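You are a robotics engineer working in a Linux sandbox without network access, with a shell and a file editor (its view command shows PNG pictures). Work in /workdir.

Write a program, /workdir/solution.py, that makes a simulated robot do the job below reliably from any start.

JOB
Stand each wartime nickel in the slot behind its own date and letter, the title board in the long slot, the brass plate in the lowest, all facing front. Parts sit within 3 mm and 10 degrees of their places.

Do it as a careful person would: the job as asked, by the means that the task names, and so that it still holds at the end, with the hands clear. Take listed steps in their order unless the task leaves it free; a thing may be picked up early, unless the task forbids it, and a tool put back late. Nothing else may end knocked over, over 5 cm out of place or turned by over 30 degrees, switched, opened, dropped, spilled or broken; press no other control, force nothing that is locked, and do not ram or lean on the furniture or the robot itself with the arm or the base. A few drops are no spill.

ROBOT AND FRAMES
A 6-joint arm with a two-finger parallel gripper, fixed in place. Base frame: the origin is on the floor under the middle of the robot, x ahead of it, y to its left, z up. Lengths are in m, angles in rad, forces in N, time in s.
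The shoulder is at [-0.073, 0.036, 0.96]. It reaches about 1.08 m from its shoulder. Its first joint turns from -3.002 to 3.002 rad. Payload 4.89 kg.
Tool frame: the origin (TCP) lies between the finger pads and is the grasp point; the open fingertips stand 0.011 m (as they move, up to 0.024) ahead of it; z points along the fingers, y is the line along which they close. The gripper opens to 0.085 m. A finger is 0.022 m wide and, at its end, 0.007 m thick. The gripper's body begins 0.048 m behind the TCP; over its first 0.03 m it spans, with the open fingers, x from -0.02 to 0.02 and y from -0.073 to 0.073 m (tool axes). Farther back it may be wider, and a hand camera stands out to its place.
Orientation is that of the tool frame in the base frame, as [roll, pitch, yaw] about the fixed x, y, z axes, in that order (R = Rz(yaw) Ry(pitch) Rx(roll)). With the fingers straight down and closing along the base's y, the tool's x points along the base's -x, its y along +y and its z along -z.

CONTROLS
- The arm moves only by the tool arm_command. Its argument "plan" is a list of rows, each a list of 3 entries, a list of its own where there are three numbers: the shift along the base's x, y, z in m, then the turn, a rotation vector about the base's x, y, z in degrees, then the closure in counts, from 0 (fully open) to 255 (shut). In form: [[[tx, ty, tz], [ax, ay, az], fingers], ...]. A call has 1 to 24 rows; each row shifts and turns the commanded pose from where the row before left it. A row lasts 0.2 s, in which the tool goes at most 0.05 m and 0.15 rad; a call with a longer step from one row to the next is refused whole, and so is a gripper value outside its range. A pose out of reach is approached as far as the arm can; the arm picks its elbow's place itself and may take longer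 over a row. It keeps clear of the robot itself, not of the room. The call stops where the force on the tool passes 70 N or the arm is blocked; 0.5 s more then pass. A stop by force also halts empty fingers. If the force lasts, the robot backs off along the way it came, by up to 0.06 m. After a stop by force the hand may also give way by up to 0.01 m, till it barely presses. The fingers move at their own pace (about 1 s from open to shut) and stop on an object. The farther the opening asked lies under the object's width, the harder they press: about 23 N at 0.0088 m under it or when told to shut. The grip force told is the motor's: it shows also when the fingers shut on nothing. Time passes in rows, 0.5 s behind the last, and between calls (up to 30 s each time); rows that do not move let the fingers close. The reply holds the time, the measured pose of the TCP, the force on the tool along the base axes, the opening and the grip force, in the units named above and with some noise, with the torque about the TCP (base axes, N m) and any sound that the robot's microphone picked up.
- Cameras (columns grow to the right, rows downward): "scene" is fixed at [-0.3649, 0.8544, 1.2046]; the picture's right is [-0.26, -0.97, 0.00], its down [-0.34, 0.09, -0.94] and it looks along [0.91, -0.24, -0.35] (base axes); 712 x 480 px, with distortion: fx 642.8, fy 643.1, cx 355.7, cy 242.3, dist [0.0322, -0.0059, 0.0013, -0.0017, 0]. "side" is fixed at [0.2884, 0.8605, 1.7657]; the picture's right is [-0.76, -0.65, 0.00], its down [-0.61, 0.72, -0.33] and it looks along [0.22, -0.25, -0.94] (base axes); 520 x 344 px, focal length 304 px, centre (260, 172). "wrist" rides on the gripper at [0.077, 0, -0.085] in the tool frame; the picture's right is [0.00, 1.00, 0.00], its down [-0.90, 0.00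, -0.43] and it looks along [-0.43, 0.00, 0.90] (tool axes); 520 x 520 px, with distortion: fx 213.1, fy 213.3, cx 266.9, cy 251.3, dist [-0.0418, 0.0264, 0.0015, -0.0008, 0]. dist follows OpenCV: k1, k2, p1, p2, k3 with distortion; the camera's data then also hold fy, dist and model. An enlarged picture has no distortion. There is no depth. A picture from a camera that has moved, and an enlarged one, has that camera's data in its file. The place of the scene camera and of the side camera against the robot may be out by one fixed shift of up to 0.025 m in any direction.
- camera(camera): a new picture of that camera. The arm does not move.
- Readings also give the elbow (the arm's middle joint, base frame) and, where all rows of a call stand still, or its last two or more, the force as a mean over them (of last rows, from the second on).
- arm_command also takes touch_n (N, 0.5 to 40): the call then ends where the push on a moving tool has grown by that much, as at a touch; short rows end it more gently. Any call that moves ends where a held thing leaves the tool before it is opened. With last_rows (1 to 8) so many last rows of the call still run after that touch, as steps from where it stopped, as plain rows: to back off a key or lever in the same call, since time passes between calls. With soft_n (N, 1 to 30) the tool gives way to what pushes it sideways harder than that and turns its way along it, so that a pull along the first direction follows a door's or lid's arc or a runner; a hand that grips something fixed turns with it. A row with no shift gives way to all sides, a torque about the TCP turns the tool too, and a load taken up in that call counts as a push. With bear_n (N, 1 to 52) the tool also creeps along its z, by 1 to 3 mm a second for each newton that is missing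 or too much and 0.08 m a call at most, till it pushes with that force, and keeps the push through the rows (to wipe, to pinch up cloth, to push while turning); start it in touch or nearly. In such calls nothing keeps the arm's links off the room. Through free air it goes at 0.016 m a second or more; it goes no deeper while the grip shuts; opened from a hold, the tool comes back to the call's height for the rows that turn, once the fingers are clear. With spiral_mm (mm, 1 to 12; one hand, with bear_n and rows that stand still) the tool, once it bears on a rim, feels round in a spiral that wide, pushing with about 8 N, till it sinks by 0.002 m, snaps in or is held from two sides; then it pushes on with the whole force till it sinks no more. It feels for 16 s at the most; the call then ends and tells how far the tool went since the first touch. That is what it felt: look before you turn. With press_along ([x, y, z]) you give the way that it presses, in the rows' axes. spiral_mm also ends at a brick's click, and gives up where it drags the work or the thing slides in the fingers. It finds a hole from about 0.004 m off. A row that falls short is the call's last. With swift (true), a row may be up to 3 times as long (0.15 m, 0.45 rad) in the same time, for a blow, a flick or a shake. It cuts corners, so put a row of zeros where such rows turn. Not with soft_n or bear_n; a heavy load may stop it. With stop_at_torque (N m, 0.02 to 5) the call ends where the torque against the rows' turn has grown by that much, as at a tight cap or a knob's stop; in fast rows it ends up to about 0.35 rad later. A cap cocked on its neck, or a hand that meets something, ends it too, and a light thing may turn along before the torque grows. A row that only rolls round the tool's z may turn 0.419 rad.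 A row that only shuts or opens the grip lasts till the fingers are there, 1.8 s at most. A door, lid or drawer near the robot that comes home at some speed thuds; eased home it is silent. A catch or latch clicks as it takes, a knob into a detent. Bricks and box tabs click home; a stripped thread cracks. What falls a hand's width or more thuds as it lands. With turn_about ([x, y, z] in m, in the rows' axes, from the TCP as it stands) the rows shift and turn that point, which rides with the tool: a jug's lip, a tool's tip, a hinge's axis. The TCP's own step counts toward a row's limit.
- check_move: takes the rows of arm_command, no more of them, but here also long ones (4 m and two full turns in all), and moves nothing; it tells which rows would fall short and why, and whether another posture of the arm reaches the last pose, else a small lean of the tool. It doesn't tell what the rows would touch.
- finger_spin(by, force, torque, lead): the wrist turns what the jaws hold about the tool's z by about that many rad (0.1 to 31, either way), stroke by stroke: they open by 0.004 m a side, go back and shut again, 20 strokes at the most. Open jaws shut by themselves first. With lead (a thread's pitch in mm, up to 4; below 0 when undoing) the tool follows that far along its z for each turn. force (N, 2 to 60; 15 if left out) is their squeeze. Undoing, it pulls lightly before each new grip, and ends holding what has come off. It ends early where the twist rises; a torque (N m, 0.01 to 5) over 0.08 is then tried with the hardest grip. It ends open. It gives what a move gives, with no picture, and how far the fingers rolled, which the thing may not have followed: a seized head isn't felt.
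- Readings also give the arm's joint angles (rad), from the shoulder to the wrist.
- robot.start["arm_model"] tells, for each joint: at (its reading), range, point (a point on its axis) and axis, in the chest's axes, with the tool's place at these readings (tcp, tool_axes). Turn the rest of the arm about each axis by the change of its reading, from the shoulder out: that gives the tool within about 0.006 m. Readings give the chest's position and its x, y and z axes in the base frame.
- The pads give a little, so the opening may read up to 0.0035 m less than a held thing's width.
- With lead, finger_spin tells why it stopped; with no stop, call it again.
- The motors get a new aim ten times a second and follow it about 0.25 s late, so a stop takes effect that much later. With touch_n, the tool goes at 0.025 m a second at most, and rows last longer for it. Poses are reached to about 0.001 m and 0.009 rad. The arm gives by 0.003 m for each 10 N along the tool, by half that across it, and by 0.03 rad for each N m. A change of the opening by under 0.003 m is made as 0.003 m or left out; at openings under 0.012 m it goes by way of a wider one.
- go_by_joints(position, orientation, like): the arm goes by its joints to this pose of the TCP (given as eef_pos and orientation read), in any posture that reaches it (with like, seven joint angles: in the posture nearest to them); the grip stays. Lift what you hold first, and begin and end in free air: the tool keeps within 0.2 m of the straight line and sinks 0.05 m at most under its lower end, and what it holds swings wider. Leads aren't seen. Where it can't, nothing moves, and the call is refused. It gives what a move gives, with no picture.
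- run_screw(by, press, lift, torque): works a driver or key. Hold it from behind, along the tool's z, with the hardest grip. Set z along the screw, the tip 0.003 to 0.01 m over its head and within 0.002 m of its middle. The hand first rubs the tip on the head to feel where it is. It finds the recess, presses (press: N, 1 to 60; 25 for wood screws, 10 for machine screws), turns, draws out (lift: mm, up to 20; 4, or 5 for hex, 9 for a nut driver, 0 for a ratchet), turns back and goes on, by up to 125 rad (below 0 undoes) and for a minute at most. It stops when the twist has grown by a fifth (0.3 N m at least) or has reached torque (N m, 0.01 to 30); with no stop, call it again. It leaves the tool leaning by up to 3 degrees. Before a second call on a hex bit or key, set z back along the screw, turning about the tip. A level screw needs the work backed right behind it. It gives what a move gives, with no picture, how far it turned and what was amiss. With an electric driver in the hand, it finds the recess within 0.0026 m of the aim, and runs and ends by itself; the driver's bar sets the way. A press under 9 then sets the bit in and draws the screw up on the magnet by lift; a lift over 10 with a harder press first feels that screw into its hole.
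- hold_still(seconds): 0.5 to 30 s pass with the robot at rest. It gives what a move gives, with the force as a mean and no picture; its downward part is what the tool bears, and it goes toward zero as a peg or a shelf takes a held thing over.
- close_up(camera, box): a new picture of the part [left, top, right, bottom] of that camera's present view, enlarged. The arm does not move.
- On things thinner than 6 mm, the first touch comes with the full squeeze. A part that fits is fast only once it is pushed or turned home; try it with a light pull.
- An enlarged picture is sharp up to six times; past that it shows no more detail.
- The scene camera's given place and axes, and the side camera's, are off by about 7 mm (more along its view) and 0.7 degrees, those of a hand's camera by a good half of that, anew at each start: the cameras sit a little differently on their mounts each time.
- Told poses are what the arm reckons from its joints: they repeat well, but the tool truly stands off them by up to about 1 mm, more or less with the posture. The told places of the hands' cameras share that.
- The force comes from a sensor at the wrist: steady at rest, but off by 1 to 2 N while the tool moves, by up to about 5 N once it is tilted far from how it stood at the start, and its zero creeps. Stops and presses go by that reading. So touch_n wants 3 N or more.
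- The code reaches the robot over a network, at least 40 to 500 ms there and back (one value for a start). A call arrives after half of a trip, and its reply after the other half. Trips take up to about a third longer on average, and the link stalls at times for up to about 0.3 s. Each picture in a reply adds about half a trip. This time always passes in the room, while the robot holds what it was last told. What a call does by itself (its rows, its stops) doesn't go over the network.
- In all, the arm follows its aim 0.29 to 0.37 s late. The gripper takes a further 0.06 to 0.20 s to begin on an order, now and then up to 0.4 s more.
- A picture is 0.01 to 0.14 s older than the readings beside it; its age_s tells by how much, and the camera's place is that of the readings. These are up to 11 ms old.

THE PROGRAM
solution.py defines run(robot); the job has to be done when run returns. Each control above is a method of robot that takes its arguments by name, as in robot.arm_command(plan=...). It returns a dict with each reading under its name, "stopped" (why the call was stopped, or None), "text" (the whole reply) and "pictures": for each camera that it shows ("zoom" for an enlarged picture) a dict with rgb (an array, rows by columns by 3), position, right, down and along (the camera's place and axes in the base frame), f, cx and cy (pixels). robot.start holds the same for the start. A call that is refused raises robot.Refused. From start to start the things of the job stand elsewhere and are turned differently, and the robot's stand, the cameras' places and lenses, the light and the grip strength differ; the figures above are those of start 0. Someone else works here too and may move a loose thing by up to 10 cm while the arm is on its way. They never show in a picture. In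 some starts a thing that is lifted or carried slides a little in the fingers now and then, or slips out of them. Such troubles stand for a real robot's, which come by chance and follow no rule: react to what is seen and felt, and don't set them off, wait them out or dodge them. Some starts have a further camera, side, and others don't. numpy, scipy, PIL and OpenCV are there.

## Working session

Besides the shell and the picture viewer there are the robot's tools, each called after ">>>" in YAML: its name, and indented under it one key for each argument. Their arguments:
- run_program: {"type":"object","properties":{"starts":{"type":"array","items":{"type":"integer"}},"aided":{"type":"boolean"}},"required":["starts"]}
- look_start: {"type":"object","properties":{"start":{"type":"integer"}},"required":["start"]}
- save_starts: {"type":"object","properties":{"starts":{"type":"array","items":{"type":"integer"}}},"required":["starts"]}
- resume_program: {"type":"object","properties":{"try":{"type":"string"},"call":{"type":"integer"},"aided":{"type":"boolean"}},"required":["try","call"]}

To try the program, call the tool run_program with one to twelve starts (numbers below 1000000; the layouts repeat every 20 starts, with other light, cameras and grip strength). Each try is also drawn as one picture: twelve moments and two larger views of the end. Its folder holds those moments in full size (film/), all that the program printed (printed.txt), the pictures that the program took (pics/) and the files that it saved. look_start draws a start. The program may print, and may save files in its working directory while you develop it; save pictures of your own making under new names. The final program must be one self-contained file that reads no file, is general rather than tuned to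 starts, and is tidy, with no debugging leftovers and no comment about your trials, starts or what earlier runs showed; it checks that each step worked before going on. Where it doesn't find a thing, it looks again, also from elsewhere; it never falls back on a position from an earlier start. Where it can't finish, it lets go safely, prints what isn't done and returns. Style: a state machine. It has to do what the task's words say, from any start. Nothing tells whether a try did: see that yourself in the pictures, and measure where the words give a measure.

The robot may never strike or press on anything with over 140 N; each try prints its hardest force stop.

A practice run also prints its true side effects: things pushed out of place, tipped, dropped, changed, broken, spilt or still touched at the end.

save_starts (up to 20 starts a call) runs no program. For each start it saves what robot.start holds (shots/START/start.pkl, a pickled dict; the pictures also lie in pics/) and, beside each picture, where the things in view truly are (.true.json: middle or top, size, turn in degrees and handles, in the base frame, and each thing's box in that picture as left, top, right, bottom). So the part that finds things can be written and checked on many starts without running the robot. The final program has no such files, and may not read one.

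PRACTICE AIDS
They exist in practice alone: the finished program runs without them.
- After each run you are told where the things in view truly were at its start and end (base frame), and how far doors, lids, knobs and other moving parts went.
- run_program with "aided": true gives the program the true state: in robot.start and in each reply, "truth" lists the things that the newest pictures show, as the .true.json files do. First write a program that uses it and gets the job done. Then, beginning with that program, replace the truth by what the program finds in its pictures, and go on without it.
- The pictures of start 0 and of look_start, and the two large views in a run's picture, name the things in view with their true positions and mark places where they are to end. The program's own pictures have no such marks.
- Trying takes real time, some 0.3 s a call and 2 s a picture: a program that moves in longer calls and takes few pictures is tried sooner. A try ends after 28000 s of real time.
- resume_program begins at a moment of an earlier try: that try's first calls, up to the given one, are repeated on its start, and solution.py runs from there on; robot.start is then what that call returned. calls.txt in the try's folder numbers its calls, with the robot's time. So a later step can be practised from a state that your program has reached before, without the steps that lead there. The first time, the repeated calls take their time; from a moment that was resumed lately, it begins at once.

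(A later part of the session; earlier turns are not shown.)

```bash
cd /workdir && sed -n 490,765p solution.py
```

```text
            support = np.maximum(near[cells[..., 1], cells[..., 0]] - 0.3, 0).sum(axis=1)
            guesses.append((support.max(), upright(origins[support.argmax()], yaw + flip)))
    guesses.sort(key=lambda guess: -guess[0])
    return [guess for guess in guesses[:3] if guess[0] > 1.2]


def standing_guesses(view, lettering, height):
    """Frames of upright parts, their middle at that height, that would show this lettering."""
    pitch = 0.9 * MM
    pattern = lettering.picture(pitch, 0.9)
    middle = (np.array(pattern.shape[::-1]) - 1) / 2
    level = height + lettering.place[2, 3]
    ground = view.ground(level)
    guesses = []
    for yaw in np.arange(0, 360, 10) * DEG:
        axes = upright([view.eye[0], view.eye[1], level], yaw)
        local = carry(inverse(axes), ground)
        depth = max(local[:, 1].min(), 0.3 * (view.eye[2] - level))
        while depth < local[:, 1].max():
            span = min(np.ptp(local[:, 0]), 2.4 * depth)
            centre = np.clip((local[:, 0].min() + local[:, 0].max()) / 2, -span / 4, span / 4)
            plane = axes @ pose([centre, depth, 0]) @ FACE
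            slack = 0.04 * (view.eye[2] - level) + 4 * MM
            shape = np.array(pattern.shape) + [2 * slack / pitch, span / pitch]
            flat, grid = view.flatten(plane, shape, pitch, lettering.tone)
            for score, pixel in peaks(likeness(flat, pattern), 0.55, 4):
                point = view.on_level(on_plane(plane, grid, pixel + middle), level)
                if view.shows(point):
                    frame = upright(point, yaw) @ pose(-lettering.place[:3, 3])
                    guesses.append((score, frame))
            depth *= 1.08
    return best_apart(guesses)


def best_apart(guesses, count=12):
    kept = []
    for _, frame in sorted(guesses, key=lambda guess: -guess[0]):
        if len(kept) < count and all(distance(frame, other) > 20 * MM for other in kept):
            kept.append(frame)
    return kept



# ---------------------------------------------------------------- seeing a part that has fallen

COIN_RADIUS = 10.6 * MM
COIN_HEIGHT = -2 * MM
OVER_KNOWN = 0.5
ROUGH = np.array([1 * MM, 1 * MM, 1 * MM, 0.7 * DEG, 1 * DEG, 1 * DEG])


def shades(rgb):
    """Redness, yellowness and brightness of each pixel, all as logarithms."""
    logs = np.log(cv2.GaussianBlur(rgb, (0, 0), 0.8) + 4)
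    return np.dstack([logs[..., 0] - logs[..., 1], logs[..., 1] - logs[..., 2], logs.mean(axis=2)])


def shade_of(view, frame, kind):
    """The shade of a part's front."""
    plane = frame @ pose([0, -kind.size[1] / 2, kind.size[2] / 5]) @ FACE
    spots = np.mgrid[-0.4:0.4:9j, -0.25:0.25:5j, 0:1].reshape(3, -1).T * kind.size[[0, 2, 1]]
    return np.median(sample(shades(view.rgb), view.project(carry(plane, spots))[None])[0], axis=0)


def sample(image, pixels):
    return cv2.remap(image, np.ascontiguousarray(pixels, np.float32), None, cv2.INTER_LINEAR)


class Wireframe:
    """Short strokes along a part's edges and coin rims, each with the two faces that meet there."""

    def __init__(self, kind):
        strokes = []
        for a, b, c in ((0, 1, 2), (2, 1, 0)):
            for first, second, step in itertools.product((-1, 1), (-1, 1), np.arange(-3.5, 4) / 8):
                along, side, face = np.eye(3)[a], first * np.eye(3)[c], second * np.eye(3)[b]
                middle = (along * step + (side + face) / 2) * kind.size
                strokes.append((middle, along, face, side, kind.size[a] / 8))
        for sign, angle in itertools.product((-1, 1), np.arange(12) * 30 * DEG):
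            if kind is HOLDER:
                face, spoke = sign * np.eye(3)[1], np.array([math.cos(angle), 0, math.sin(angle)])
                middle = face * kind.size / 2 + UP * COIN_HEIGHT + COIN_RADIUS * spoke
                strokes.append((middle, np.cross(face, spoke), face, 0 * face, 10 * MM))
        middles, alongs, self.faces, self.sides, self.weights = map(np.array, zip(*strokes))
        self.middles, self.on_coin = middles, ~self.sides.any(axis=1)
        self.points = np.vstack([middles, middles + alongs * MM]).astype(np.float32)
        inner = np.mgrid[-0.4:0.4:6j, 0:1, -0.4:0.4:4j].reshape(3, -1).T * kind.size
        self.inner = inner.astype(np.float32)
        self.outer = 1.6 * self.inner[np.abs(inner / kind.size).max(axis=1) > 0.39]

    def strengths(self, eyes):
        """How much each stroke counts, for eyes given in the part's frame."""
        face = eyes @ self.faces.T - (self.middles * self.faces).sum(axis=1)
        side = eyes @ self.sides.T - (self.middles * self.sides).sum(axis=1)
        edge = np.array([0, 1, 0.3])[(face > 0).astype(int) + (side > 0)]
        coin = np.clip(2.5 * face / np.linalg.norm(eyes, axis=1, keepdims=True), 0, 1)
        return np.where(self.on_coin, coin, edge) * self.weights


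class Evidence:
    """What one view shows of a part: edges, its colour and coins. Known things count less."""

    def __init__(self, view, part, known):
        self.view = view
        self.known = np.array([frame[:3, 3] for frame, _ in known]).reshape(-1, 3)
        self.free = np.ones(view.rgb.shape[:2], np.float32)
        for frame, size in known:
            outline = view.project(carry(frame, corners(size + 2 * MM)))
            if np.abs(outline).max() < 5000:
                cv2.fillConvexPoly(self.free, cv2.convexHull(outline.astype(np.int32)), 0)
        weight = np.maximum(self.free, OVER_KNOWN * (part.kind is HOLDER))
        self.shades = shades(view.rgb)
        across, down = (cv2.Sobel(self.shades * np.float32([2, 2, 1]), -1, *order, scale=1 / 8)
                        for order in ((1, 0), (0, 1)))
        xx, yy, xy = (product.sum(axis=2) for product in (across ** 2, down ** 2, across * down))
        size = np.sqrt(xx + yy) + 1e-6
        slant = np.dstack([yy - xx, -2 * xy]) * (weight / (size * (size + 0.035)))[..., None]
        self.edges = [cv2.GaussianBlur(slant, (0, 0), blur) * gain
                      for blur, gain in ((5, 3), (2.5, 1.7), (0.6, 1))]
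        self.colour = None
        if part.kind is not HOLDER:
            red, yellow, light = np.moveaxis(self.shades - part.shade.astype(np.float32), 2, 0)
            if part.kind is TITLE:
                match = np.minimum((0.17 - red - yellow) / 0.1, (1.0 - light) / 0.3)
            else:
                match = np.minimum((yellow - red + 0.22) / 0.1,
                                   (light + 0.7 + 1.5 * np.maximum(yellow, 0)) / 0.3)
            self.colour = cv2.GaussianBlur(np.clip(match, -1, 1) * self.free, (0, 0), 4)

    def coins(self):
        """Frames of holders that would show the coins in this view, each in both its slants."""
        grey = np.clip((self.shades[..., 2] - 2) * 70, 0, 255).astype(np.uint8)
        found = []
        for region in cv2.MSER_create(3, 60, 6000, 0.5).detectRegions(grey)[0]:
            hull = cv2.convexHull(region)
            spread = np.cov(region.T) + np.eye(2) / 12
            area = 4 * math.pi * math.sqrt(max(np.linalg.det(spread), 0))
            if len(hull) < 8 or len(region) < 0.985 * area:
                continue
            rays = np.c_[region, np.ones(len(region))] @ np.linalg.inv(self.view.matrix[:, :3]).T
            rays /= np.linalg.norm(rays, axis=1, keepdims=True)
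            (_, minor, major), axes = np.linalg.eigh(np.cov(rays.T))
            ray, ratio = rays.mean(axis=0), math.sqrt(minor / major)
            centre = self.view.eye + ray * COIN_RADIUS / (2 * math.sqrt(major))
            aside = np.linalg.norm(np.cross(self.known - self.view.eye, ray), axis=1)
            if (ratio > 0.18 and aside.min(initial=1) > 8 * MM
                    and all(np.linalg.norm(centre - other) > 8 * MM for other, _ in found)):
                found += [(centre, ratio * ray + sign * math.sqrt(1 - ratio ** 2) * axes[:, 1])
                          for sign in (-1, 1)]
        return [facing_frame(centre + back * HOLDER.size[1] / 2, back) for centre, back in found]

    def pixels(self, frames, points):
        matrices = (self.view.matrix @ frames).astype(np.float32)
        image = points @ matrices[:, :, :3].transpose(0, 2, 1) + matrices[:, None, :, 3]
        return image[..., :2] / np.maximum(image[..., 2:], 1e-3)

    def tint(self, frame, wireframe):
        """How well the part's colour fills its face at that frame."""
        if self.colour is None:
            return 1
        return sample(self.colour, self.pixels(frame[None], wireframe.inner)).mean()

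    def agreement(self, frames, wireframe, level):
        """For each frame, how well the part there explains the view, and how much of it shows."""
        middles, ends = np.split(self.pixels(frames, wireframe.points), 2, axis=1)
        across, down = np.moveaxis(ends - middles, 2, 0)
        slant = sample(self.edges[level], middles)
        along = ((slant[..., 0] * (across ** 2 - down ** 2) + slant[..., 1] * 2 * across * down)
                 / (across ** 2 + down ** 2 + 0.05))
        eyes = np.einsum("nij,ni->nj", frames[:, :3, :3], self.view.eye - frames[:, :3, 3])
        strengths = wireframe.strengths(eyes)
        score = (np.maximum(along, -0.1) * strengths).sum(axis=1)
        if self.colour is not None:
            inside = sample(self.colour, self.pixels(frames, wireframe.inner)).mean(axis=1)
            around = sample(self.colour, self.pixels(frames, wireframe.outer))
            open_to_view = np.abs(eyes[:, 1]) / np.linalg.norm(eyes, axis=1) + 0.15
            score += ((inside - np.maximum(around, 0).mean(axis=1)) * open_to_view
                      * strengths.sum(axis=1) * (1.0, 0.5, 0.2)[level])
        return score, strengths.sum(axis=1)


def facing_frame(position, back):
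    """A frame at the position whose y runs along back."""
    across = np.cross(back, UP + [0.01, 0.02, 0])
    across /= np.linalg.norm(across)
    return pose(position, np.column_stack([across, back / np.linalg.norm(back),
                                           np.cross(across, back) / np.linalg.norm(back)]))


def outline_guesses(evidence, kind, near):
    """Many rough frames for the part, from the coins or from the patches of its colour."""
    if kind is HOLDER:
        coins = [frame for seen in evidence for frame in seen.coins()
                 if -0.035 < frame[2, 3] - near[2] < 0.12]
        return [[frame @ turn([0, spin * DEG, 0]) @ pose(-UP * COIN_HEIGHT)
                 for spin in range(0, 360, 10)] for frame in coins]
    cells = near + np.mgrid[-0.16:0.16:65j, -0.16:0.16:65j, -0.02:0.1:25j].reshape(3, 65, -1).T
    votes = sum(sample(cv2.GaussianBlur(np.maximum(seen.colour, 0), (0, 0), kind.size[2] * 400),
                       seen.view.project(cells)) ** 0.5 for seen in evidence).ravel()
    best = np.argsort(-votes)[:3000:10]
    centres = best_apart([(votes[k], pose(cells.reshape(-1, 3)[k])) for k in best], 3)
    backs = [math.sin(slope) * heading(yaw) + math.cos(slope) * UP
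             for slope in np.arange(1, 92, 15) * DEG
             for yaw in np.linspace(0, math.tau, 1 + int(24 * math.sin(slope)), endpoint=False)]
    spins = np.array([turn([0, spin * DEG, 0]) for spin in range(0, 180, 12)])
    return [list(facing_frame(centre[:3, 3], back) @ spins) for centre in centres for back in backs]


def swayed(frame, lettering):
    """The frame swung and rolled in many ways about the middle of its lettering."""
    pivot, angles = pose(lettering.place[:3, 3]), np.arange(-40, 41, 10) * DEG
    return [frame @ pivot @ turn(UP * yaw) @ turn([0, roll, 0]) @ inverse(pivot)
            for yaw, roll in itertools.product(angles, repeat=2)]


def fit_outline(evidence, kind, groups):
    """The frame whose outline best agrees with the views, and its score; from groups of guesses."""
    wireframe, chance = Wireframe(kind), np.random.default_rng(0)

    def scores(frames, level):
        sums = sum(np.array(seen.agreement(frames.reshape(-1, 4, 4), wireframe, level))
                   for seen in evidence)
        return (sums[0] / sums[1]).reshape(frames.shape[:-2])

    def changed(frames, changes):
        steps = np.tile(np.eye(4), (*changes.shape[:-1], 1, 1))
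        steps[..., :3, 3] = changes[..., :3]
        steps[..., :3, :3] = Rotation.from_rotvec(
            changes[..., 3:].reshape(-1, 3)).as_matrix().reshape(*changes.shape[:-1], 3, 3)
        return frames @ steps

    frames = np.array([group[k] for group in groups
                       for k in np.argsort(-scores(np.array(group), 0))[:3]])
    size = np.r_[[1, 1, 1], 2.5 / kind.size[[2, 0, 0]]] * (2 if kind is TITLE else 1)
    for level, count, spread in ((0, 24, 4), (1, 12, 2), (2, 4, 1), (2, 4, 0.4)):
        frames = frames[np.argsort(-scores(frames, level))[:count]]
        if spread == 1 and kind is HOLDER:
            frames = np.vstack([frames @ spin for spin in QUARTER_TURNS])
        for shrink in np.geomspace(1, 0.35, 7):
            changes = chance.normal(size=(len(frames), 40, 6)) * size * spread * MM * shrink
            order = np.argsort(-scores(changed(frames[:, None], changes), level), axis=1)
            best = np.take_along_axis(changes, order[:, :4, None], axis=1)
            frames = changed(frames, best.mean(axis=1))
    final = scores(frames, 2)
    return frames[final.argmax()], float(final.max())


def orient(views, part, frame):
    """Tells front from back and top from bottom, by the lettering or else by the turn before.

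    Gives the frame and the views that show the lettering.
    """
    same = [frame @ spin @ flip for spin in part.kind.spins for flip in HALF_TURNS]
    seen = [sum(s.score for s in sight_all(views, option, part.prints, 4 * MM)) for option in same]
    if max(seen) > 0:
        frame = same[np.argmax(seen)]
    else:
        frame = min(same[:2] if part.kind is HOLDER else same,
                    key=lambda option: angle_between(option, part.last)
                    + 3 * max(view.facing(option @ FACE) for view in views))
    frame, sightings = track(views, frame, part.marks, ROUGH, 5 * MM) or (frame, [])
    return frame, reading(sightings)

# ---------------------------------------------------------------- the arm

FULL_OPENING = 85.3 * MM
HALF_FINGER = 11 * MM
LINK_RADIUS = 50 * MM
ROLL_LIMIT = 2.98
LEAST_SPARE = 3 * MM
ROOMY = 5 * MM
GIVE = 0.56 * MM    # how far the commanded pose runs ahead of the tool for each newton borne
DOWNWARD = pose(rotation=np.diag([1.0, -1.0, -1.0]))
CAMERA = pose([0.077, 0, -0.085], [[0, -0.9036, -0.4283], [1, 0, 0], [0, -0.4283, 0.9036]])
```

```bash
cd /workdir && sed -n 1160,1480p solution.py; ls src; cat build.py
```

```text
        """The cheapest way to targets[0], where need be with new grasps at the other targets.

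        take is the cost of each grasp at the start. Gives the whole cost, the first grasp and
        the number of the first target.
        """
        among = np.isfinite(take) | (len(targets) > 1)
        leave = np.array([self.stance(target, obstacles, False, among) for target in targets])
        left = np.r_[0, np.full(len(targets) - 1, np.inf)]
        if len(targets) > 1:
            retake = np.array([self.stance(target, obstacles, True) for target in targets[1:]])
            for _ in range(3):
                onward = (leave + left[:, None]).min(axis=0) + self.cost
                left[1:] = REGRASP_COST + (retake + onward).min(axis=1)
        total = take + self.cost + leave + left[:, None]
        target, grasp = np.unravel_index(total.argmin(), total.shape)
        return total.min(), self.grasps[grasp], target

    def leant(self, frame, grasp):
        return self.reach(frame)[1][self.grasps.index(grasp)]


    def way_in(self, frame, grasp):
        """The tool's poses to the grasp, within reach. A part is pushed uphill if that can be."""
        within = self.can_follow(frame @ self.ways[self.grasps.index(grasp)])
        ways = frame @ grasp.ways
        return ways[np.argmax(within + ways[:, -1, 2, 3])]

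# ---------------------------------------------------------------- the room as known

# How far a thing may be off its expected frame, along and about its own axes.
LOOSE = np.array([50 * MM, 50 * MM, 30 * MM, 0.5 * DEG, 0.5 * DEG, 10 * DEG])
ON_TABLE = np.array([50 * MM, 50 * MM, 0.7 * MM, 0.15 * DEG, 0.15 * DEG, 10 * DEG])
STANDING = np.array([20 * MM, 20 * MM, 0.25 * MM, 1 * DEG, 0.2 * DEG, 10 * DEG])
IN_SLOT = np.array([20 * MM, 0.3 * MM, 20 * MM, 1 * DEG, 10 * DEG, 0.5 * DEG])
ASLANT = np.array([20 * MM, 3 * MM, 20 * MM, 5 * DEG, 10 * DEG, 0.5 * DEG])
FREE = np.array([20 * MM, 20 * MM, 20 * MM, 15 * DEG, 15 * DEG, 15 * DEG])
LEANS = np.array([0, -8, 8, -3.5, 3.5]) * DEG
LEAST_OUTLINE = {HOLDER: 0.55, TITLE: 0.72, PLATE: 0.67}
SEATED = np.array([2.4, 2.4, 3.2]) * MM
LEANING = np.array([3, 10, 4]) * MM


class Room:
    """Where the table, the stand and the parts are, as far as the pictures have shown."""

    def __init__(self, table):
        self.table = table
        self.stand = None
        self.labels = [label_print(k, None) for k in range(len(LABELS))]
        self.parts = [Part(date, HOLDER, holder_prints(date)) for date in DATES]
        self.parts += [Part("title board", TITLE, TITLE_PRINTS, LONG_SLOT),
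                       Part("brass plate", PLATE, PLATE_PRINTS, LOWEST_SLOT)]
        self.named = {part.name: part for part in self.parts}

    def fixtures(self):
        """The table, the stand, the trays and their rests, as boxes (frame, size)."""
        boxes = [(pose([0, 0, self.table - 0.05]), np.array([4, 4, 0.1]))]
        for front, top in STEPS if self.stand is not None else []:
            depth = STAND_SIZE[1] / 2 - front
            boxes.append((self.stand @ pose([0, front + depth / 2, top / 2]),
                          np.array([STAND_SIZE[0], depth, top])))
        for part in self.parts:
            if part.rest is not None:
                (width, thickness, height), rise = part.kind.size, part.kind.rest_height
                boxes.append((part.rest @ pose(UP * (rise - height) / 2),
                              np.array([width + 14 * MM, thickness + 10 * MM, rise])))
                if part.kind is not HOLDER:
                    boxes.append((self.tray_of(part), TRAY_SIZE))
        return boxes

    @staticmethod
    def tray_of(part):
        return part.rest @ pose(-BACK_REST - UP * (part.kind.size[2] + TRAY_SIZE[2]) / 2)

    def others(self, part=None, seated=False):
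        """The other parts as boxes, where they are or else where they are to end."""
        return [(self.seat_of(other) if seated else other.pose, other.kind.size)
                for other in self.parts if other is not part and other.pose is not None]

    def covered(self, part, frame, others):
        """Whether another part is in the way of this one at that frame or just above."""
        points = carry(frame, lattice(part.kind.size, 9))
        points = np.vstack([points + UP * rise * MM for rise in (0, 13, 30)])
        return clearances(points, others) < -2 * MM

    def seat_of(self, part):
        return self.stand @ part.seat

    def in_stand(self, frame):
        inside = np.abs(carry(inverse(self.stand), frame[:3, 3])[:2]) < STAND_SIZE[:2] / 2
        return inside.all() and is_upright(frame)

    def stopovers(self, part, others, near):
        """Frames at which to set a part down for a new grasp.

        It may stand in a free slot, stand on a tray behind an empty rest, or lie on that rest.
        """
        def nearest_free(frames, count):
            free = [frame for frame in frames if not self.covered(part, frame, others)]
            return sorted(free, key=lambda frame: np.linalg.norm(frame[:3, 3] - near))[:count]
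        _, thickness, height = part.kind.size
        seats = [self.seat_of(other) for other in self.parts if other.kind is part.kind]
        frames = [seat @ pose(UP * (part.kind.height(spin) - height) / 2) @ spin @ flip
                  for seat in [self.seat_of(part)] + nearest_free(seats, 1)
                  for spin in QUARTER_TURNS for flip in HALF_TURNS]
        rests = [other.rest @ pose(-UP * HOLDER.size[2] / 2) for other in self.parts
                 if other.kind is HOLDER and other.moved]
        behind = [rest @ pose([0, 33 * MM, height / 2]) for rest in rests if part.kind is not TITLE]
        frames += [frame @ flip for frame in nearest_free(behind, 2) for flip in HALF_TURNS]
        face_down = (part.last if part.pose is None else part.pose)[2, 1] > 0.5
        lying = shifted(turn([math.pi * (face_down - 0.5), 0, 0]),
                        UP * (HOLDER.rest_height + thickness / 2))
        return frames + [frame @ turn([0, eighth * 45 * DEG, 0])
                         for frame in nearest_free([rest @ lying for rest in rests], 2)
                         for eighth in range(8)]

    def landing_spots(self, part, phase):
        """Spots ever farther from the way between a part's rest and where it was last."""
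        way = np.linspace(part.last[:3, 3], part.rest[:3, 3], 5)[[0, 4, 2, 1, 3]] * [1, 1, 0]
        spots = [way[0]]
        for radius, turns, point in itertools.product((0, 0.125, 0.24), range(12), way):
            spot = point + radius * heading(phase + turns * 150 * DEG)
            if np.linalg.norm(spots - spot, axis=1).min() > (0.115 if radius else 0.07):
                spots.append(spot)
        return np.array(spots) + UP * (self.table + 0.025)

    def is_known(self, frame):
        return any(distance(frame, other) < 5 * MM for other, _ in self.others())

    def is_wedged(self, part, frame):
        """Whether the part would rest against others there, which then blur its outline."""
        points = carry(frame, lattice(part.kind.size, 5))
        return (abs(clearances(points, self.others(part))) < 2.5 * MM
                and clearances(points, self.fixtures()) > -4 * MM)

    def standing_height(self, kind):
        return self.table + TRAY_SIZE[2] + kind.size[2] / 2

    def spot_stand(self, view, level, spread, likely=()):
        """The stand's frame and sightings in a view, wherever it is; or None."""
        guesses = stand_guesses(view, level, False) + stand_guesses(view, level, True)
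        found = [track([view], guess, self.labels, spread, 8 * MM, 4)
                 for guess in (*likely, *(frame for _, frame in guesses))]
        return max(filter(None, found), key=lambda fit: len(fit[1]), default=None)

    def note_stand(self, view, anywhere):
        """Updates the stand's frame, and that of the parts in it. Tells whether it was seen."""
        prior = shifted(self.stand, UP * (self.table - self.stand[2, 3]))
        found = (track([view], prior, self.labels, ON_TABLE, 5 * MM, 3)
                 or anywhere and self.spot_stand(view, self.table, ON_TABLE))
        if not found or not self.labels_agree(view, *found):
            return False
        self.stand = found[0]
        for part in self.parts:
            if part.berth is not None:
                part.pose = self.stand @ part.berth
        return True

    def labels_agree(self, view, frame, sightings):
        """Whether the labels read as they should; a fit that is one slot off does not."""
        return np.mean([DATES[date_scores(view, frame, s.lettering).argmax()] == s.lettering.date
                        for s in sightings]) > 0.6

    def note_rest(self, part, frame):
        """Notes a part that stands on its tray. A tray that has moved takes its rests along."""
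        half = UP * part.kind.size[2] / 2
        rest = upright(carry(frame, -half) + half, bearing(frame[:, 0]))
        if part.kind is not HOLDER and part.rest is not None and distance(part.rest, rest) > 4 * MM:
            tray = [(self.tray_of(part), TRAY_SIZE + UP)]
            for other in self.parts:
                if other.moved and clearances(other.rest[None, :3, 3], tray) < 0:
                    other.rest = rest @ inverse(part.rest) @ other.rest
        part.pose, part.rest = frame, rest

    def note_resting(self, view, part):
        """Tells whether the view shows the part in its rest, where it may lean."""
        rest = shifted(part.rest, UP * (self.standing_height(part.kind) - part.rest[2, 3]))
        for lean in LEANS:
            found = track([view], leaning(rest, part.kind, lean), part.prints, STANDING, 6 * MM)
            if found and (part.kind is not HOLDER or read_holder(view, found[0]) == part.name):
                self.note_rest(part, found[0])
                return True
        return False

    def note_standing(self, view):
        """Notes each missing part that stands on a tray in this view."""
        wanted = {part.name: part for part in self.parts if part.pose is None and not part.moved}
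        searches = [(HOLDER, holder_prints(None), None)] if set(wanted) & set(DATES) else []
        searches += [(p.kind, p.prints, p) for p in wanted.values() if p.kind is not HOLDER]
        for kind, prints, known in searches:
            for guess in standing_guesses(view, prints[0], self.standing_height(kind)):
                found = not self.is_known(guess) and track([view], guess, prints, STANDING, 6 * MM,
                                                           min(len(prints), 2))
                part = found and (known or wanted.get(read_holder(view, found[0])))
                if part:
                    self.note_rest(part, found[0])
                    part.shade = shade_of(view, part.pose, kind)

    def identify(self, part, frame, views):
        """The holder at that frame, by its date. If it is another one, this one is missing."""
        view = max(views, key=lambda view: view.facing(frame @ FACE))
        other = self.named.get(read_holder(view, frame), part)
        if other is not part:
            part.mislay()
            part.searches = 0
            if other.pose is not None and not other.placed and distance(frame, other.pose) > 0.03:
                part.last = other.pose
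            other.mislay()
        return other

    def note_part(self, part, frame, views):
        """Notes and gives the part at that frame. The views are those that show its lettering."""
        if part.kind is HOLDER and views:
            part = self.identify(part, frame, views)
        error = inverse(self.seat_of(part)) @ frame
        part.pose, part.moved, part.searches = frame, True, 0
        part.read = part.read or bool(views)
        part.placed = ((np.abs(error[:3, 3] + UP * MM) < SEATED).all()
                       and angle_between(error, np.eye(4)) < 7 * DEG
                       and (part.kind is PLATE or bool(views)))
        part.leans = (not part.placed and part.kind is not PLATE and bool(views)
                      and (np.abs(error[:3, 3]) < LEANING).all() and error[0, 0] > math.cos(3 * DEG)
                      and error[2, 2] > 0)
        if part.placed:
            part.berth, part.pose = part.seat, self.seat_of(part)
        return part

    def note_slotted(self, views, part):
        """The part that the views show in the slot into which this one was put; or None."""
        for lean in LEANS:
            frame = leaning(self.stand @ part.berth, part.kind, lean)
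            fits = [track(views, frame @ spin, part.marks, ASLANT if views[1:] else IN_SLOT, 8 * MM)
                    for spin in part.kind.spins]
            if any(fits):
                break
        frame, sightings = max(filter(None, fits), key=lambda fit: len(reading(fit[1])),
                               default=(None, []))
        if not reading(sightings):
            if len(sightings) < 2:
                return None
            if not part.read and max(view.facing(frame @ FACE) for view in views) > 0.43:
                frame = frame @ HALF_TURNS[1]
        part = self.note_part(part, frame, reading(sightings))
        part.berth = inverse(self.stand) @ part.pose
        return part

    def by_lettering(self, views, part, glimpses):
        """The frame of a part that is about upright, from its lettering in two views or more."""
        for view, guesses in zip(views, glimpses):
            for guess in (part.rest, self.seat_of(part), *guesses):
                if self.is_known(guess):
                    continue
                found = track([view], guess, part.prints, FREE, 10 * MM)
                found = found and track(views, found[0], part.prints, FREE, 6 * MM)
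                read_in = set(reading(found[1])) if found and not self.is_known(found[0]) else ()
                if len(read_in) > 1 and (part.kind is not HOLDER
                                         or any(read_holder(seen, found[0]) for seen in read_in)):
                    return found[0], reading(found[1])
        return None

    def by_outline(self, views, part, near, glimpses):
        """The frame of a part that lies or leans anyhow, and the views that show its lettering."""
        evidence = [Evidence(view, part, self.others(part)) for view in views]
        guesses = outline_guesses(evidence, part.kind, near)
        guesses += [swayed(frame, part.prints[0]) for frame in glimpses if not self.is_known(frame)]
        guesses += [[frame] for frame in (part.last, part.rest, part.rest @ HALF_TURNS[1],
                                          self.seat_of(part))]
        frame, score = fit_outline(evidence, part.kind, guesses)
        tint = max(seen.tint(frame, Wireframe(part.kind)) for seen in evidence)
        frame, read_in = orient(views, part, frame)
        wedged = part.kind is HOLDER and self.is_wedged(part, frame)
        clear = score > LEAST_OUTLINE[part.kind] * (0.75 if wedged else 1) and tint > 0
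        if (clear or read_in) and not self.is_known(frame):
            return frame, read_in
        return None

    def spot_part(self, views, part, near):
        """The part's frame near that point and the views that show its lettering; or None."""
        glimpses = [standing_guesses(view, part.prints[0], self.standing_height(part.kind))
                    for view in views]
        return (self.by_lettering(views, part, glimpses)
                or self.by_outline(views, part, near, sum(glimpses, [])))

# ---------------------------------------------------------------- the job

MOST_STATES = 900
MOST_ATTEMPTS = 16
MOST_SEARCHES = 3
TOUCH = 5
STAND_OUTLINE = corners([0.26, 0.14, 0.04]) + [0, -0.012, 0.05]
AROUND = np.array([[-0.14, 0, 0.21], [-0.04, 0.11, 0.23], [0.06, 0, 0.23], [-0.04, -0.11, 0.23]])
# Shifts in mm along and across a slot at which to feel for it. A part that is held by its edges
# may sit askew, so it is also twisted by some degrees.
FEELS_BY_FACES = [(0, 0), (2.5, 0), (-2.5, 0), (5, 0), (-5, 0), (0, 1.8), (0, -1.8), (7.5, 0),
                  (-7.5, 0)]
FEELS_BY_EDGES = [(0, 0), (0, 0, 3), (0, 0, -3), (0, 2), (0, -2), (2, 0), (-2, 0), (0, 1.7, 3.5),
                  (0, 1.7, -3.5), (0, -1.7, 3.5), (0, -1.7, -3.5), (0, 4), (0, -4), (0, 6)]


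class Job:
    """The state machine. Each state is a method that returns the next one, or None at the end."""

    def __init__(self, robot):
        self.robot = robot
        self.arm = Arm(robot)
        self.eye = Eye(self.arm)
        self.room = Room(self.arm.base[2] - 0.2)
        self.planners = {kind: Planner(self.arm, kind, grasps_of(kind)) for kind in KINDS}
        self.chance = np.random.default_rng(0)
        self.part = None        # the part being dealt with
        self.fresh = None       # the part that has just been sighted
        self.grasp = None
        self.in_hand = None     # the held part's frame in the tool's
        self.source = None      # the tool's pose on taking it
        self.target = None      # the frame at which it is to be set down
        self.leads = [(0, 0)]   # how far the slots have led the tool aside, in the stand's axes
        self.misses = 0
        self.scans = 0
        self.inspected = False

    def run(self):
a_model.py
b_vision.py
b_vision2.py
c_arm.py
d_plan.py
e_room.py
f_job.py
zz_dev.py
import sys,glob,textwrap
dev=len(sys.argv)>1
src=''.join(open(f).read() for f in sorted(glob.glob('/workdir/src/*.py')) if dev or 'zz_' not in f)
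src=src.replace('@SHEET@','\n'.join(textwrap.wrap(open('/workdir/dev/sheet.txt').read(),100)))
if len(sys.argv)>2: src+='\n'+open(sys.argv[2]).read()
open('/workdir/solution.py','w').write(src)
```

```bash
cd /workdir && sed -n 766,1010p solution.py
```

```text
class Slipped(Exception):
    """The held part has left the fingers."""


def tool_pose(position, yaw, tilt=(0, 0, 0)):
    """Fingers down with the camera toward yaw, then tipped by the rotation vector tilt."""
    return pose(position) @ turn(tilt) @ turn(UP * yaw) @ DOWNWARD


def yaw_and_tilt(tool):
    axis = np.cross(-UP, tool[:3, 2])
    sine = np.linalg.norm(axis)
    tilt = axis / max(sine, 1e-9) * math.atan2(sine, -tool[2, 2])
    return bearing(turn(-tilt)[:3, :3] @ tool[:3, 0]), tilt


def fingertip(opening):
    """How far the fingertips stand ahead of the TCP at that opening."""
    return math.sqrt(0.0575 ** 2 - (opening / 2 - 0.0057) ** 2) - 0.033


@functools.cache
def hand_points(opening):
    """Points on the outside of the hand, in the tool frame."""
    tip, half = fingertip(opening) / MM, opening / 2 / MM
    outer = [(11, half + 6.5, tip), (11, half + 12.5, tip - 7), (11, half + 12.5, tip - 39),
             (14, half + 28, tip - 44), (14, half + 32.5, tip - 51),
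             (14, 62 + 0.16 * half, -65 - 0.5 * half)]
    pad = [(11, half, tip), (11, half, tip - 37.5)]
    links = [(20, half + 12, tip - 44), (20, 20, -80), (37.5, 20, -100)]
    palm = [(20, 15, -48), (20, 0, -48), (37.5, 0, -100)]
    lines = ((outer, (2, 6, 3, 2, 5)), (pad, (7,)), (links, (5, 3)), (palm, (2, 6)))
    sections = np.vstack([np.linspace(start, end, count, endpoint=False) for line, counts in lines
                          for start, end, count in zip(line, line[1:], counts)])
    points = [sections * [x, y, 1] for x in np.linspace(-1, 1, 5) for y in (-1, 1)]
    points += [lattice([32, 26, 32], 3) + [82, 0, -98], lattice([24, 36, 40], 3) + [-42, 0, -100]]
    return np.vstack(points) * MM


def clearances(points, boxes, radius=0.0):
    """How far each set of balls keeps outside the boxes (frame, size), up to ROOMY."""
    flat = np.ascontiguousarray(points.reshape(-1, 3).T, np.float32)
    low, high = flat.min(axis=1, initial=9), flat.max(axis=1, initial=-9)
    least = np.full(flat.shape[1], ROOMY, np.float32)
    for frame, size in boxes:
        half = size / 2 + radius
        extent = np.abs(frame[:3, :3]) @ half + ROOMY
        if (frame[:3, 3] > low - extent).all() and (frame[:3, 3] < high + extent).all():
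            near = np.flatnonzero(flat[2] < np.float32(frame[2, 3] + extent[2]))
            back = inverse(frame).astype(np.float32)
            local = back[:3, :3] @ flat.take(near, axis=1) + back[:3, 3:]
            beyond = (np.abs(local) - np.float32(half)[:, None]).max(axis=0)
            least[near] = np.minimum(least[near], beyond)
    return least.reshape(points.shape[:-1]).min(axis=-1)


class Arm:
    """Moves the tool in rows and keeps track of the commanded and the measured pose."""

    def __init__(self, robot):
        self.robot = robot
        model = robot.start["arm_model"]
        points, axes = np.array(model["point"]), np.array(model["axis"])
        self.base = np.array(robot.start["chest position"]) + points[0]
        self.length = sum(np.linalg.norm(np.cross(b - a, axes[1]))
                          for a, b in ((points[1], points[3]), (points[3], points[4])))
        self.offset = (points[6] - points[0]) @ axes[1]
        self.wrist = abs((points[6] - points[5]) @ axes[5])
        self.hand = (model["tcp"] - points[5]) @ axes[6]
        self.closure = 0
        self.held_width = None
        self.unloaded = 0.0
        self.read(robot.start)
        self.aim, self.widest = self.tool, self.opening

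    def read(self, reply):
        self.tool = pose(reply["eef_pos"],
                         Rotation.from_euler("xyz", reply["orientation"]).as_matrix())
        self.opening = reply["grip_width"]
        self.load = reply["force"][2] - self.unloaded
        self.stopped = reply.get("stopped")
        if self.held_width is not None and self.opening < self.held_width - 1.5 * MM:
            self.held_width, self.aim = None, self.tool
            raise Slipped

    def wrist_at(self, tools):
        """The wrist's centre, the first joint's angle, its heading and the wrist link's way."""
        fingers = tools[..., :3, 2]
        centre = tools[..., :3, 3] - self.hand * fingers
        x, y = centre[..., 0] - self.base[0], centre[..., 1] - self.base[1]
        swing = np.arctan2(y, x) - np.arcsin(np.minimum(1, self.offset / np.hypot(x, y)))
        radial = np.stack([np.cos(swing), np.sin(swing), 0 * swing], axis=-1)
        link = UP * (fingers * radial).sum(axis=-1, keepdims=True) - radial * fingers[..., 2:]
        return centre, swing, radial, link / (np.linalg.norm(link, axis=-1, keepdims=True) + 1e-9)

    def posture(self, tools):
        """The reach to spare, the first joint's angle and the last joint's at each tool pose."""
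        centre, swing, radial, link = self.wrist_at(tools)
        joint = centre - self.wrist * link - self.base
        spare = self.length - np.hypot((joint * radial).sum(axis=-1), joint[..., 2])
        across, along = ((link * tools[..., :3, axis]).sum(axis=-1) for axis in (1, 0))
        return spare, swing, np.arctan2(across, -along)

    def spare(self, tools):
        """The reach to spare at each tool pose; below zero where the arm cannot take it."""
        spare, _, roll = self.posture(tools)
        return np.where((np.abs(roll) < ROLL_LIMIT) & (spare < 0.5), spare, -1.0)

    def links(self, tools):
        """Points along the middle of the hand's body, the wrist and the forearm's end."""
        centre, _, radial, link = self.wrist_at(tools)
        joint = centre - self.wrist * link
        forearm = joint - self.offset * np.cross(UP, radial)
        chain = [tools[..., :3, 3] - 0.135 * tools[..., :3, 2], centre, joint, forearm,
                 0.7 * forearm + 0.3 * self.base]
        return np.concatenate([np.linspace(start, end, 4, axis=-2)
                               for start, end in zip(chain, chain[1:])], axis=-2)

    def outward(self, point):
        return heading(bearing(point - self.base))

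    def drawn_in(self, tool, spare=LEAST_SPARE):
        """The pose, moved toward the robot as far as it takes to reach it."""
        for _ in range(20):
            lack = spare - self.posture(tool)[0]
            if lack < 0.1 * MM:
                break
            tool = shifted(tool, -lack * self.outward(tool[:3, 3]))
        return tool

    def path(self, start, goal, step):
        """Poses from start to goal, turning the way round that the wrist allows."""
        (yaw, tilt), (goal_yaw, goal_tilt) = yaw_and_tilt(start), yaw_and_tilt(goal)
        (_, swing, roll), (_, goal_swing, goal_roll) = self.posture(start), self.posture(goal)
        sweep = goal_yaw - yaw
        sweep += math.tau * round((goal_swing - swing - goal_roll + roll - sweep) / math.tau)
        count = math.ceil(max(distance(start, goal) / step, 1,
                              (abs(sweep) + np.linalg.norm(goal_tilt - tilt)) / 0.135))
        return [tool_pose(start[:3, 3] + (goal - start)[:3, 3] * share,
                          yaw + sweep * share, tilt + (goal_tilt - tilt) * share)
                for share in np.arange(1, count + 1) / count]

    def move(self, *goals, step=0.04, rest=2, touch=None):
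        """Goes through the goals and rests for some rows. Tells whether it got there."""
        poses = [self.aim]
        for start, goal in zip((self.aim, *goals), goals):
            for tool in map(self.drawn_in, self.path(start, goal, step)):
                poses += self.path(poses[-1], tool, 0.048)
        poses += [poses[-1]] * rest
        options = {"touch_n": touch} if touch else {}
        for first in range(0, len(poses) - 1, 24):
            stretch = poses[first:first + 25]
            rows = [[(b - a)[:3, 3].tolist(), np.degrees(turn_between(a, b)).tolist(), self.closure]
                    for a, b in zip(stretch, stretch[1:])]
            self.read(self.robot.arm_command(plan=rows, **options))
            self.aim = stretch[-1]
            if (self.stopped or distance(self.aim, self.tool) > 6 * MM
                    or angle_between(self.aim, self.tool) > 3 * DEG):
                self.aim = self.tool
                return False
        if rest and (distance(self.aim, self.tool) > 2 * MM
                     or angle_between(self.aim, self.tool) > 1 * DEG):
            self.aim = self.tool
        return True

    def tare(self):
        """Takes the present force reading, with the tool in free air, for no load."""
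        self.unloaded, self.load = self.unloaded + self.load, 0.0

    def press(self, force, soft=True):
        """Presses straight down with that force; if soft, it gives way to the sides."""
        rows = [[[0, 0, 0], [0, 0, 0], self.closure]] * 12
        options = {"soft_n": 1} if soft else {}
        for _ in range(3):
            self.read(self.robot.arm_command(plan=rows, bear_n=max(force + self.unloaded, 1),
                                             press_along=[0, 0, -1], **options))
            self.aim = shifted(self.tool, -UP * GIVE * max(self.load, 0))
            if self.load > 0.65 * force:
                break

    def set_opening(self, opening):
        self.held_width = None
        self.closure = int(np.clip(round(255 * (1 - opening / FULL_OPENING)), 0, 255))

    def open(self, opening):
        self.set_opening(opening)
        self.move(rest=3)

    def grip(self, width):
        """Shuts the fingers. Tells whether they hold something of that width."""
        self.open(width - 12 * MM)
        if abs(self.opening - width) < 2.5 * MM:
            self.held_width = self.opening
        return self.held_width is not None

    def settle(self, goal, point):
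        """Trims the commanded pose until this point of the tool stands where the goal puts it."""
        for _ in range(4):
            error = carry(goal, point) - carry(self.tool, point)
            if np.linalg.norm(error[:2]) < 0.35 * MM and abs(error[2]) < 0.8 * MM:
                break
            if not self.move(shifted(self.aim, np.clip(0.85 * error, -2 * MM, 2 * MM)), rest=1):
                break


class Eye:
    """The hand camera: where to hold it, and its pictures."""

    def __init__(self, arm):
        self.arm = arm
        self.mount = np.zeros(6)
        picture = arm.robot.start["pictures"]["wrist"]
        self.focal, self.centre = picture["f"], np.array([picture["cx"], picture["cy"]])
        self.width = picture["rgb"].shape[0]

    def pixels(self, tool, points):
        local = carry(inverse(nudged(tool @ CAMERA, self.mount)), points)
        return self.centre + self.focal * local[:, :2] / np.maximum(local[:, 2:], 1 * MM)

    def look(self, points):
        """A picture enlarged around the points."""
        pixels = np.clip(self.pixels(self.arm.tool, points), 0, self.width)
        side = np.clip(1.06 * np.ptp(pixels, axis=0).max() + 6, self.width / 6, self.width)
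        low = np.clip((pixels.min(0) + pixels.max(0) - side) / 2, 0, self.width - side)
        box = [int(value) for value in (*low, *(low + side))]
        reply = self.arm.robot.close_up(camera="wrist", box=box)
        return View(reply["pictures"]["zoom"], self.mount)

    def vantage(self, place, points, like):
        """A tool pose near like in its turn, the camera near place and the points in clear view."""
        tilt = np.cross(self.arm.outward(place), UP)
        turns = [like] + [tool_pose(place, yaw * DEG, tilt * lean * DEG)
                          for yaw in range(0, 360, 20) for lean in (0, 15, 30)]
        best, least = self.arm.aim, math.inf
        for tool in turns:
            wanted = pose(place - tool[:3, :3] @ CAMERA[:3, 3], tool[:3, :3])
            tool = self.arm.drawn_in(wanted, 10 * MM)
            pixels = self.pixels(tool, points)
            hidden = np.maximum(np.maximum([20, 20] - pixels, pixels - [500, 268]), 0).max()
            cost = hidden / 10 + distance(tool, wanted) / 0.02 + angle_between(tool, like)
            if self.arm.spare(tool) > 0 and cost < least:
                best, least = tool, cost
        return best
```

```bash
cd /workdir && cat dev/base.py | head -60; cat dev/misread.py | head -70; nproc; ls runs | cut -c1-3 | sort | uniq -c | tr '\n' ' '; ls shots | wc -l
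```

```text
import numpy as np, pickle, time, math
from scipy.spatial.transform import Rotation as Rot
def frame(yaw):
    a=math.radians(yaw); return np.array([[math.cos(a),-math.sin(a),0],[math.sin(a),math.cos(a),0],[0,0,1]])
def Rtool(a,tilt=0,side=0):
    x=np.array([math.cos(a),math.sin(a),0]); z=np.array([0,0,-1.])
    return np.column_stack([x,np.cross(z,x),z])@Rot.from_euler('yx',[tilt,side],degrees=True).as_matrix()
CAM=np.array([0.077,0,-0.085])
B=np.array([0.06,0,0.96]);A2=0.425;A3=0.392;D4=0.134;D5=0.1;D6=0.242
def ik(p,R):
    z=R[:,2];W=p-D6*z-B
    q1=math.atan2(W[1],W[0])-math.asin(min(1,D4/math.hypot(W[0],W[1])))
    e=np.array([math.cos(q1),math.sin(q1),0]); n=np.array([-e[1],e[0],0])
    u=np.cross(n,z)*-1; u/=np.linalg.norm(u)
    P=W-D5*u
    return A2+A3-math.hypot(P@e,P[2]),q1,math.atan2(np.cross(-u,R[:,0])@z,-u@R[:,0])
def split(R):
    z=R[:,2]; ax=np.cross([0,0,-1.],z); n=np.linalg.norm(ax); t=ax/max(n,1e-9)*math.atan2(n,-z[2])
    x=Rot.from_rotvec(-t).apply(R[:,0]); return t,math.atan2(x[1],x[0])
class A:
    def __init__(s,robot):
        s.r=robot; s.g=0; s.log=[]; s.upd(robot.start); s.cp=s.p.copy(); s.cR=s.R.copy()
    def upd(s,r):
        s.last=r; s.p=np.array(r['eef_pos']); s.R=Rot.from_euler('xyz',r['orientation']).as_matrix(); s.q=r['joint angles']
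    def go(s,p,R=None,g=None,step=0.04,hold=2,**kw):
        R=s.cR if R is None else R; p=np.array(p,float)
        if g is not None: s.g=g
        t0,y0=split(s.cR); t1,y1=split(R); m0,a0,r0=ik(s.cp,s.cR); m1,a1,r1=ik(p,R)
        assert m1>0 and abs(r1)<3.03,(m1,r1)
        want=(a1-a0)-(r1-r0); dy=y1-y0; dy+=2*math.pi*round((want-dy)/(2*math.pi))
        d=p-s.cp
        n=max(1,int(math.ceil(max(np.linalg.norm(d)/step,(abs(dy)+np.linalg.norm(t1-t0))/0.14))))
        Rs=[Rot.from_rotvec(t0+(t1-t0)*f).as_matrix()@Rtool(y0+dy*f) for f in np.linspace(0,1,n+1)]
        rows=[[list(d/n),list(np.degrees(Rot.from_matrix(b@a.T).as_rotvec())),s.g] for a,b in zip(Rs,Rs[1:])]+[[[0,0,0],[0,0,0],s.g]]*hold
        for i in range(0,len(rows),24):
            r=s.r.arm_command(plan=rows[i:i+24],**kw); s.upd(r)
            if r['stopped']: break
        s.cp=p; s.cR=R; s.say(r)
        if r['stopped']: print(r['text']); s.cp=s.p.copy(); s.cR=s.R.copy()
        return r
    def say(s,r):
        print('t=%.1f e'%r['time'],np.round((s.p-s.cp)*1000,1),np.round(np.degrees(Rot.from_matrix(s.R@s.cR.T).as_rotvec()),2),'F',r['force'],'w',r['grip_width'],r['finger_force'],r['stopped'] or '')
    def snap(s,box=None,tag='',cam='wrist'):
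        r=s.r.camera(camera=cam) if box is None else s.r.close_up(camera=cam,box=[int(b) for b in box])
        pic=list(r['pictures'].values())[0]
        s.log.append(dict(pic=pic,p=s.p.copy(),R=s.R.copy(),tag=tag,truth=r.get('truth'),keys=list(r),w=s.last['grip_width']))
        return pic
    def zoom(s,X,half,tag=''):
        c=s.p+s.R@CAM; d=s.R.T@(np.array(X)-c)
        z=d@[-0.428,0,0.9036]; u=266.9+213*d[1]/z; v=251.3+213*(d@[-0.9036,0,-0.428])/z
        u=min(max(u,half),520-half);v=min(max(v,half),520-half)
        return s.snap([u-half,v-half,u+half,v+half],tag)
    def save(s): pickle.dump(s.log,open('log.pkl','wb'))
import sys,glob; sys.path[:0]=['/workdir','/workdir/dev']
from b5 import *
import collections
C=collections.Counter()
for run in sorted(glob.glob('/workdir/runs/0*_start*')):
    name=run.split('/')[-1]
    if not (20<=int(name[:3])<=29): continue
    try: L=load(name)
    except Exception as e: continue
    for l in L:
        if l['state']!='verify' or l['part'] not in DATES: continue
        r=room_of(l); p=r.named[l['part']]
        if p.berth is None: continue
        V=View(l['pic'],l['mount'])
        if not r.note_stand(V,False): continue
        f=track([V],r.stand@p.berth,p.marks,IN_SLOT,8*MM)
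        if not f: continue
        d=read_holder(V,f[0]); k='none' if d is None else 'ok' if d==p.name else 'WRONG'; C[k]+=1
        if k=='WRONG': print(name,l['n'],p.name,d,np.sort(date_scores(V,f[0],holder_prints(None)[0]))[-2:]*100)
print(C)
2
      1 002       1 003       1 004       1 005       1 006       1 007       1 008       1 009       6 010       6 011       4 012       1 013       6 014       6 015      12 016      12 017      12 018      12 019      12 020       2 022      12 027      12 028      12 029       6 030      12 031      12 032      12 033      12 034       1 035       1 036       1 037       1 038       1 039       1 040      12 041       1 042       1 043       1 044      12 045       1 046       1 047       1 048       1 049       1 050       1 051       1 052       1 053       1 054       1 055       1 056      12 057      12 058 120
```

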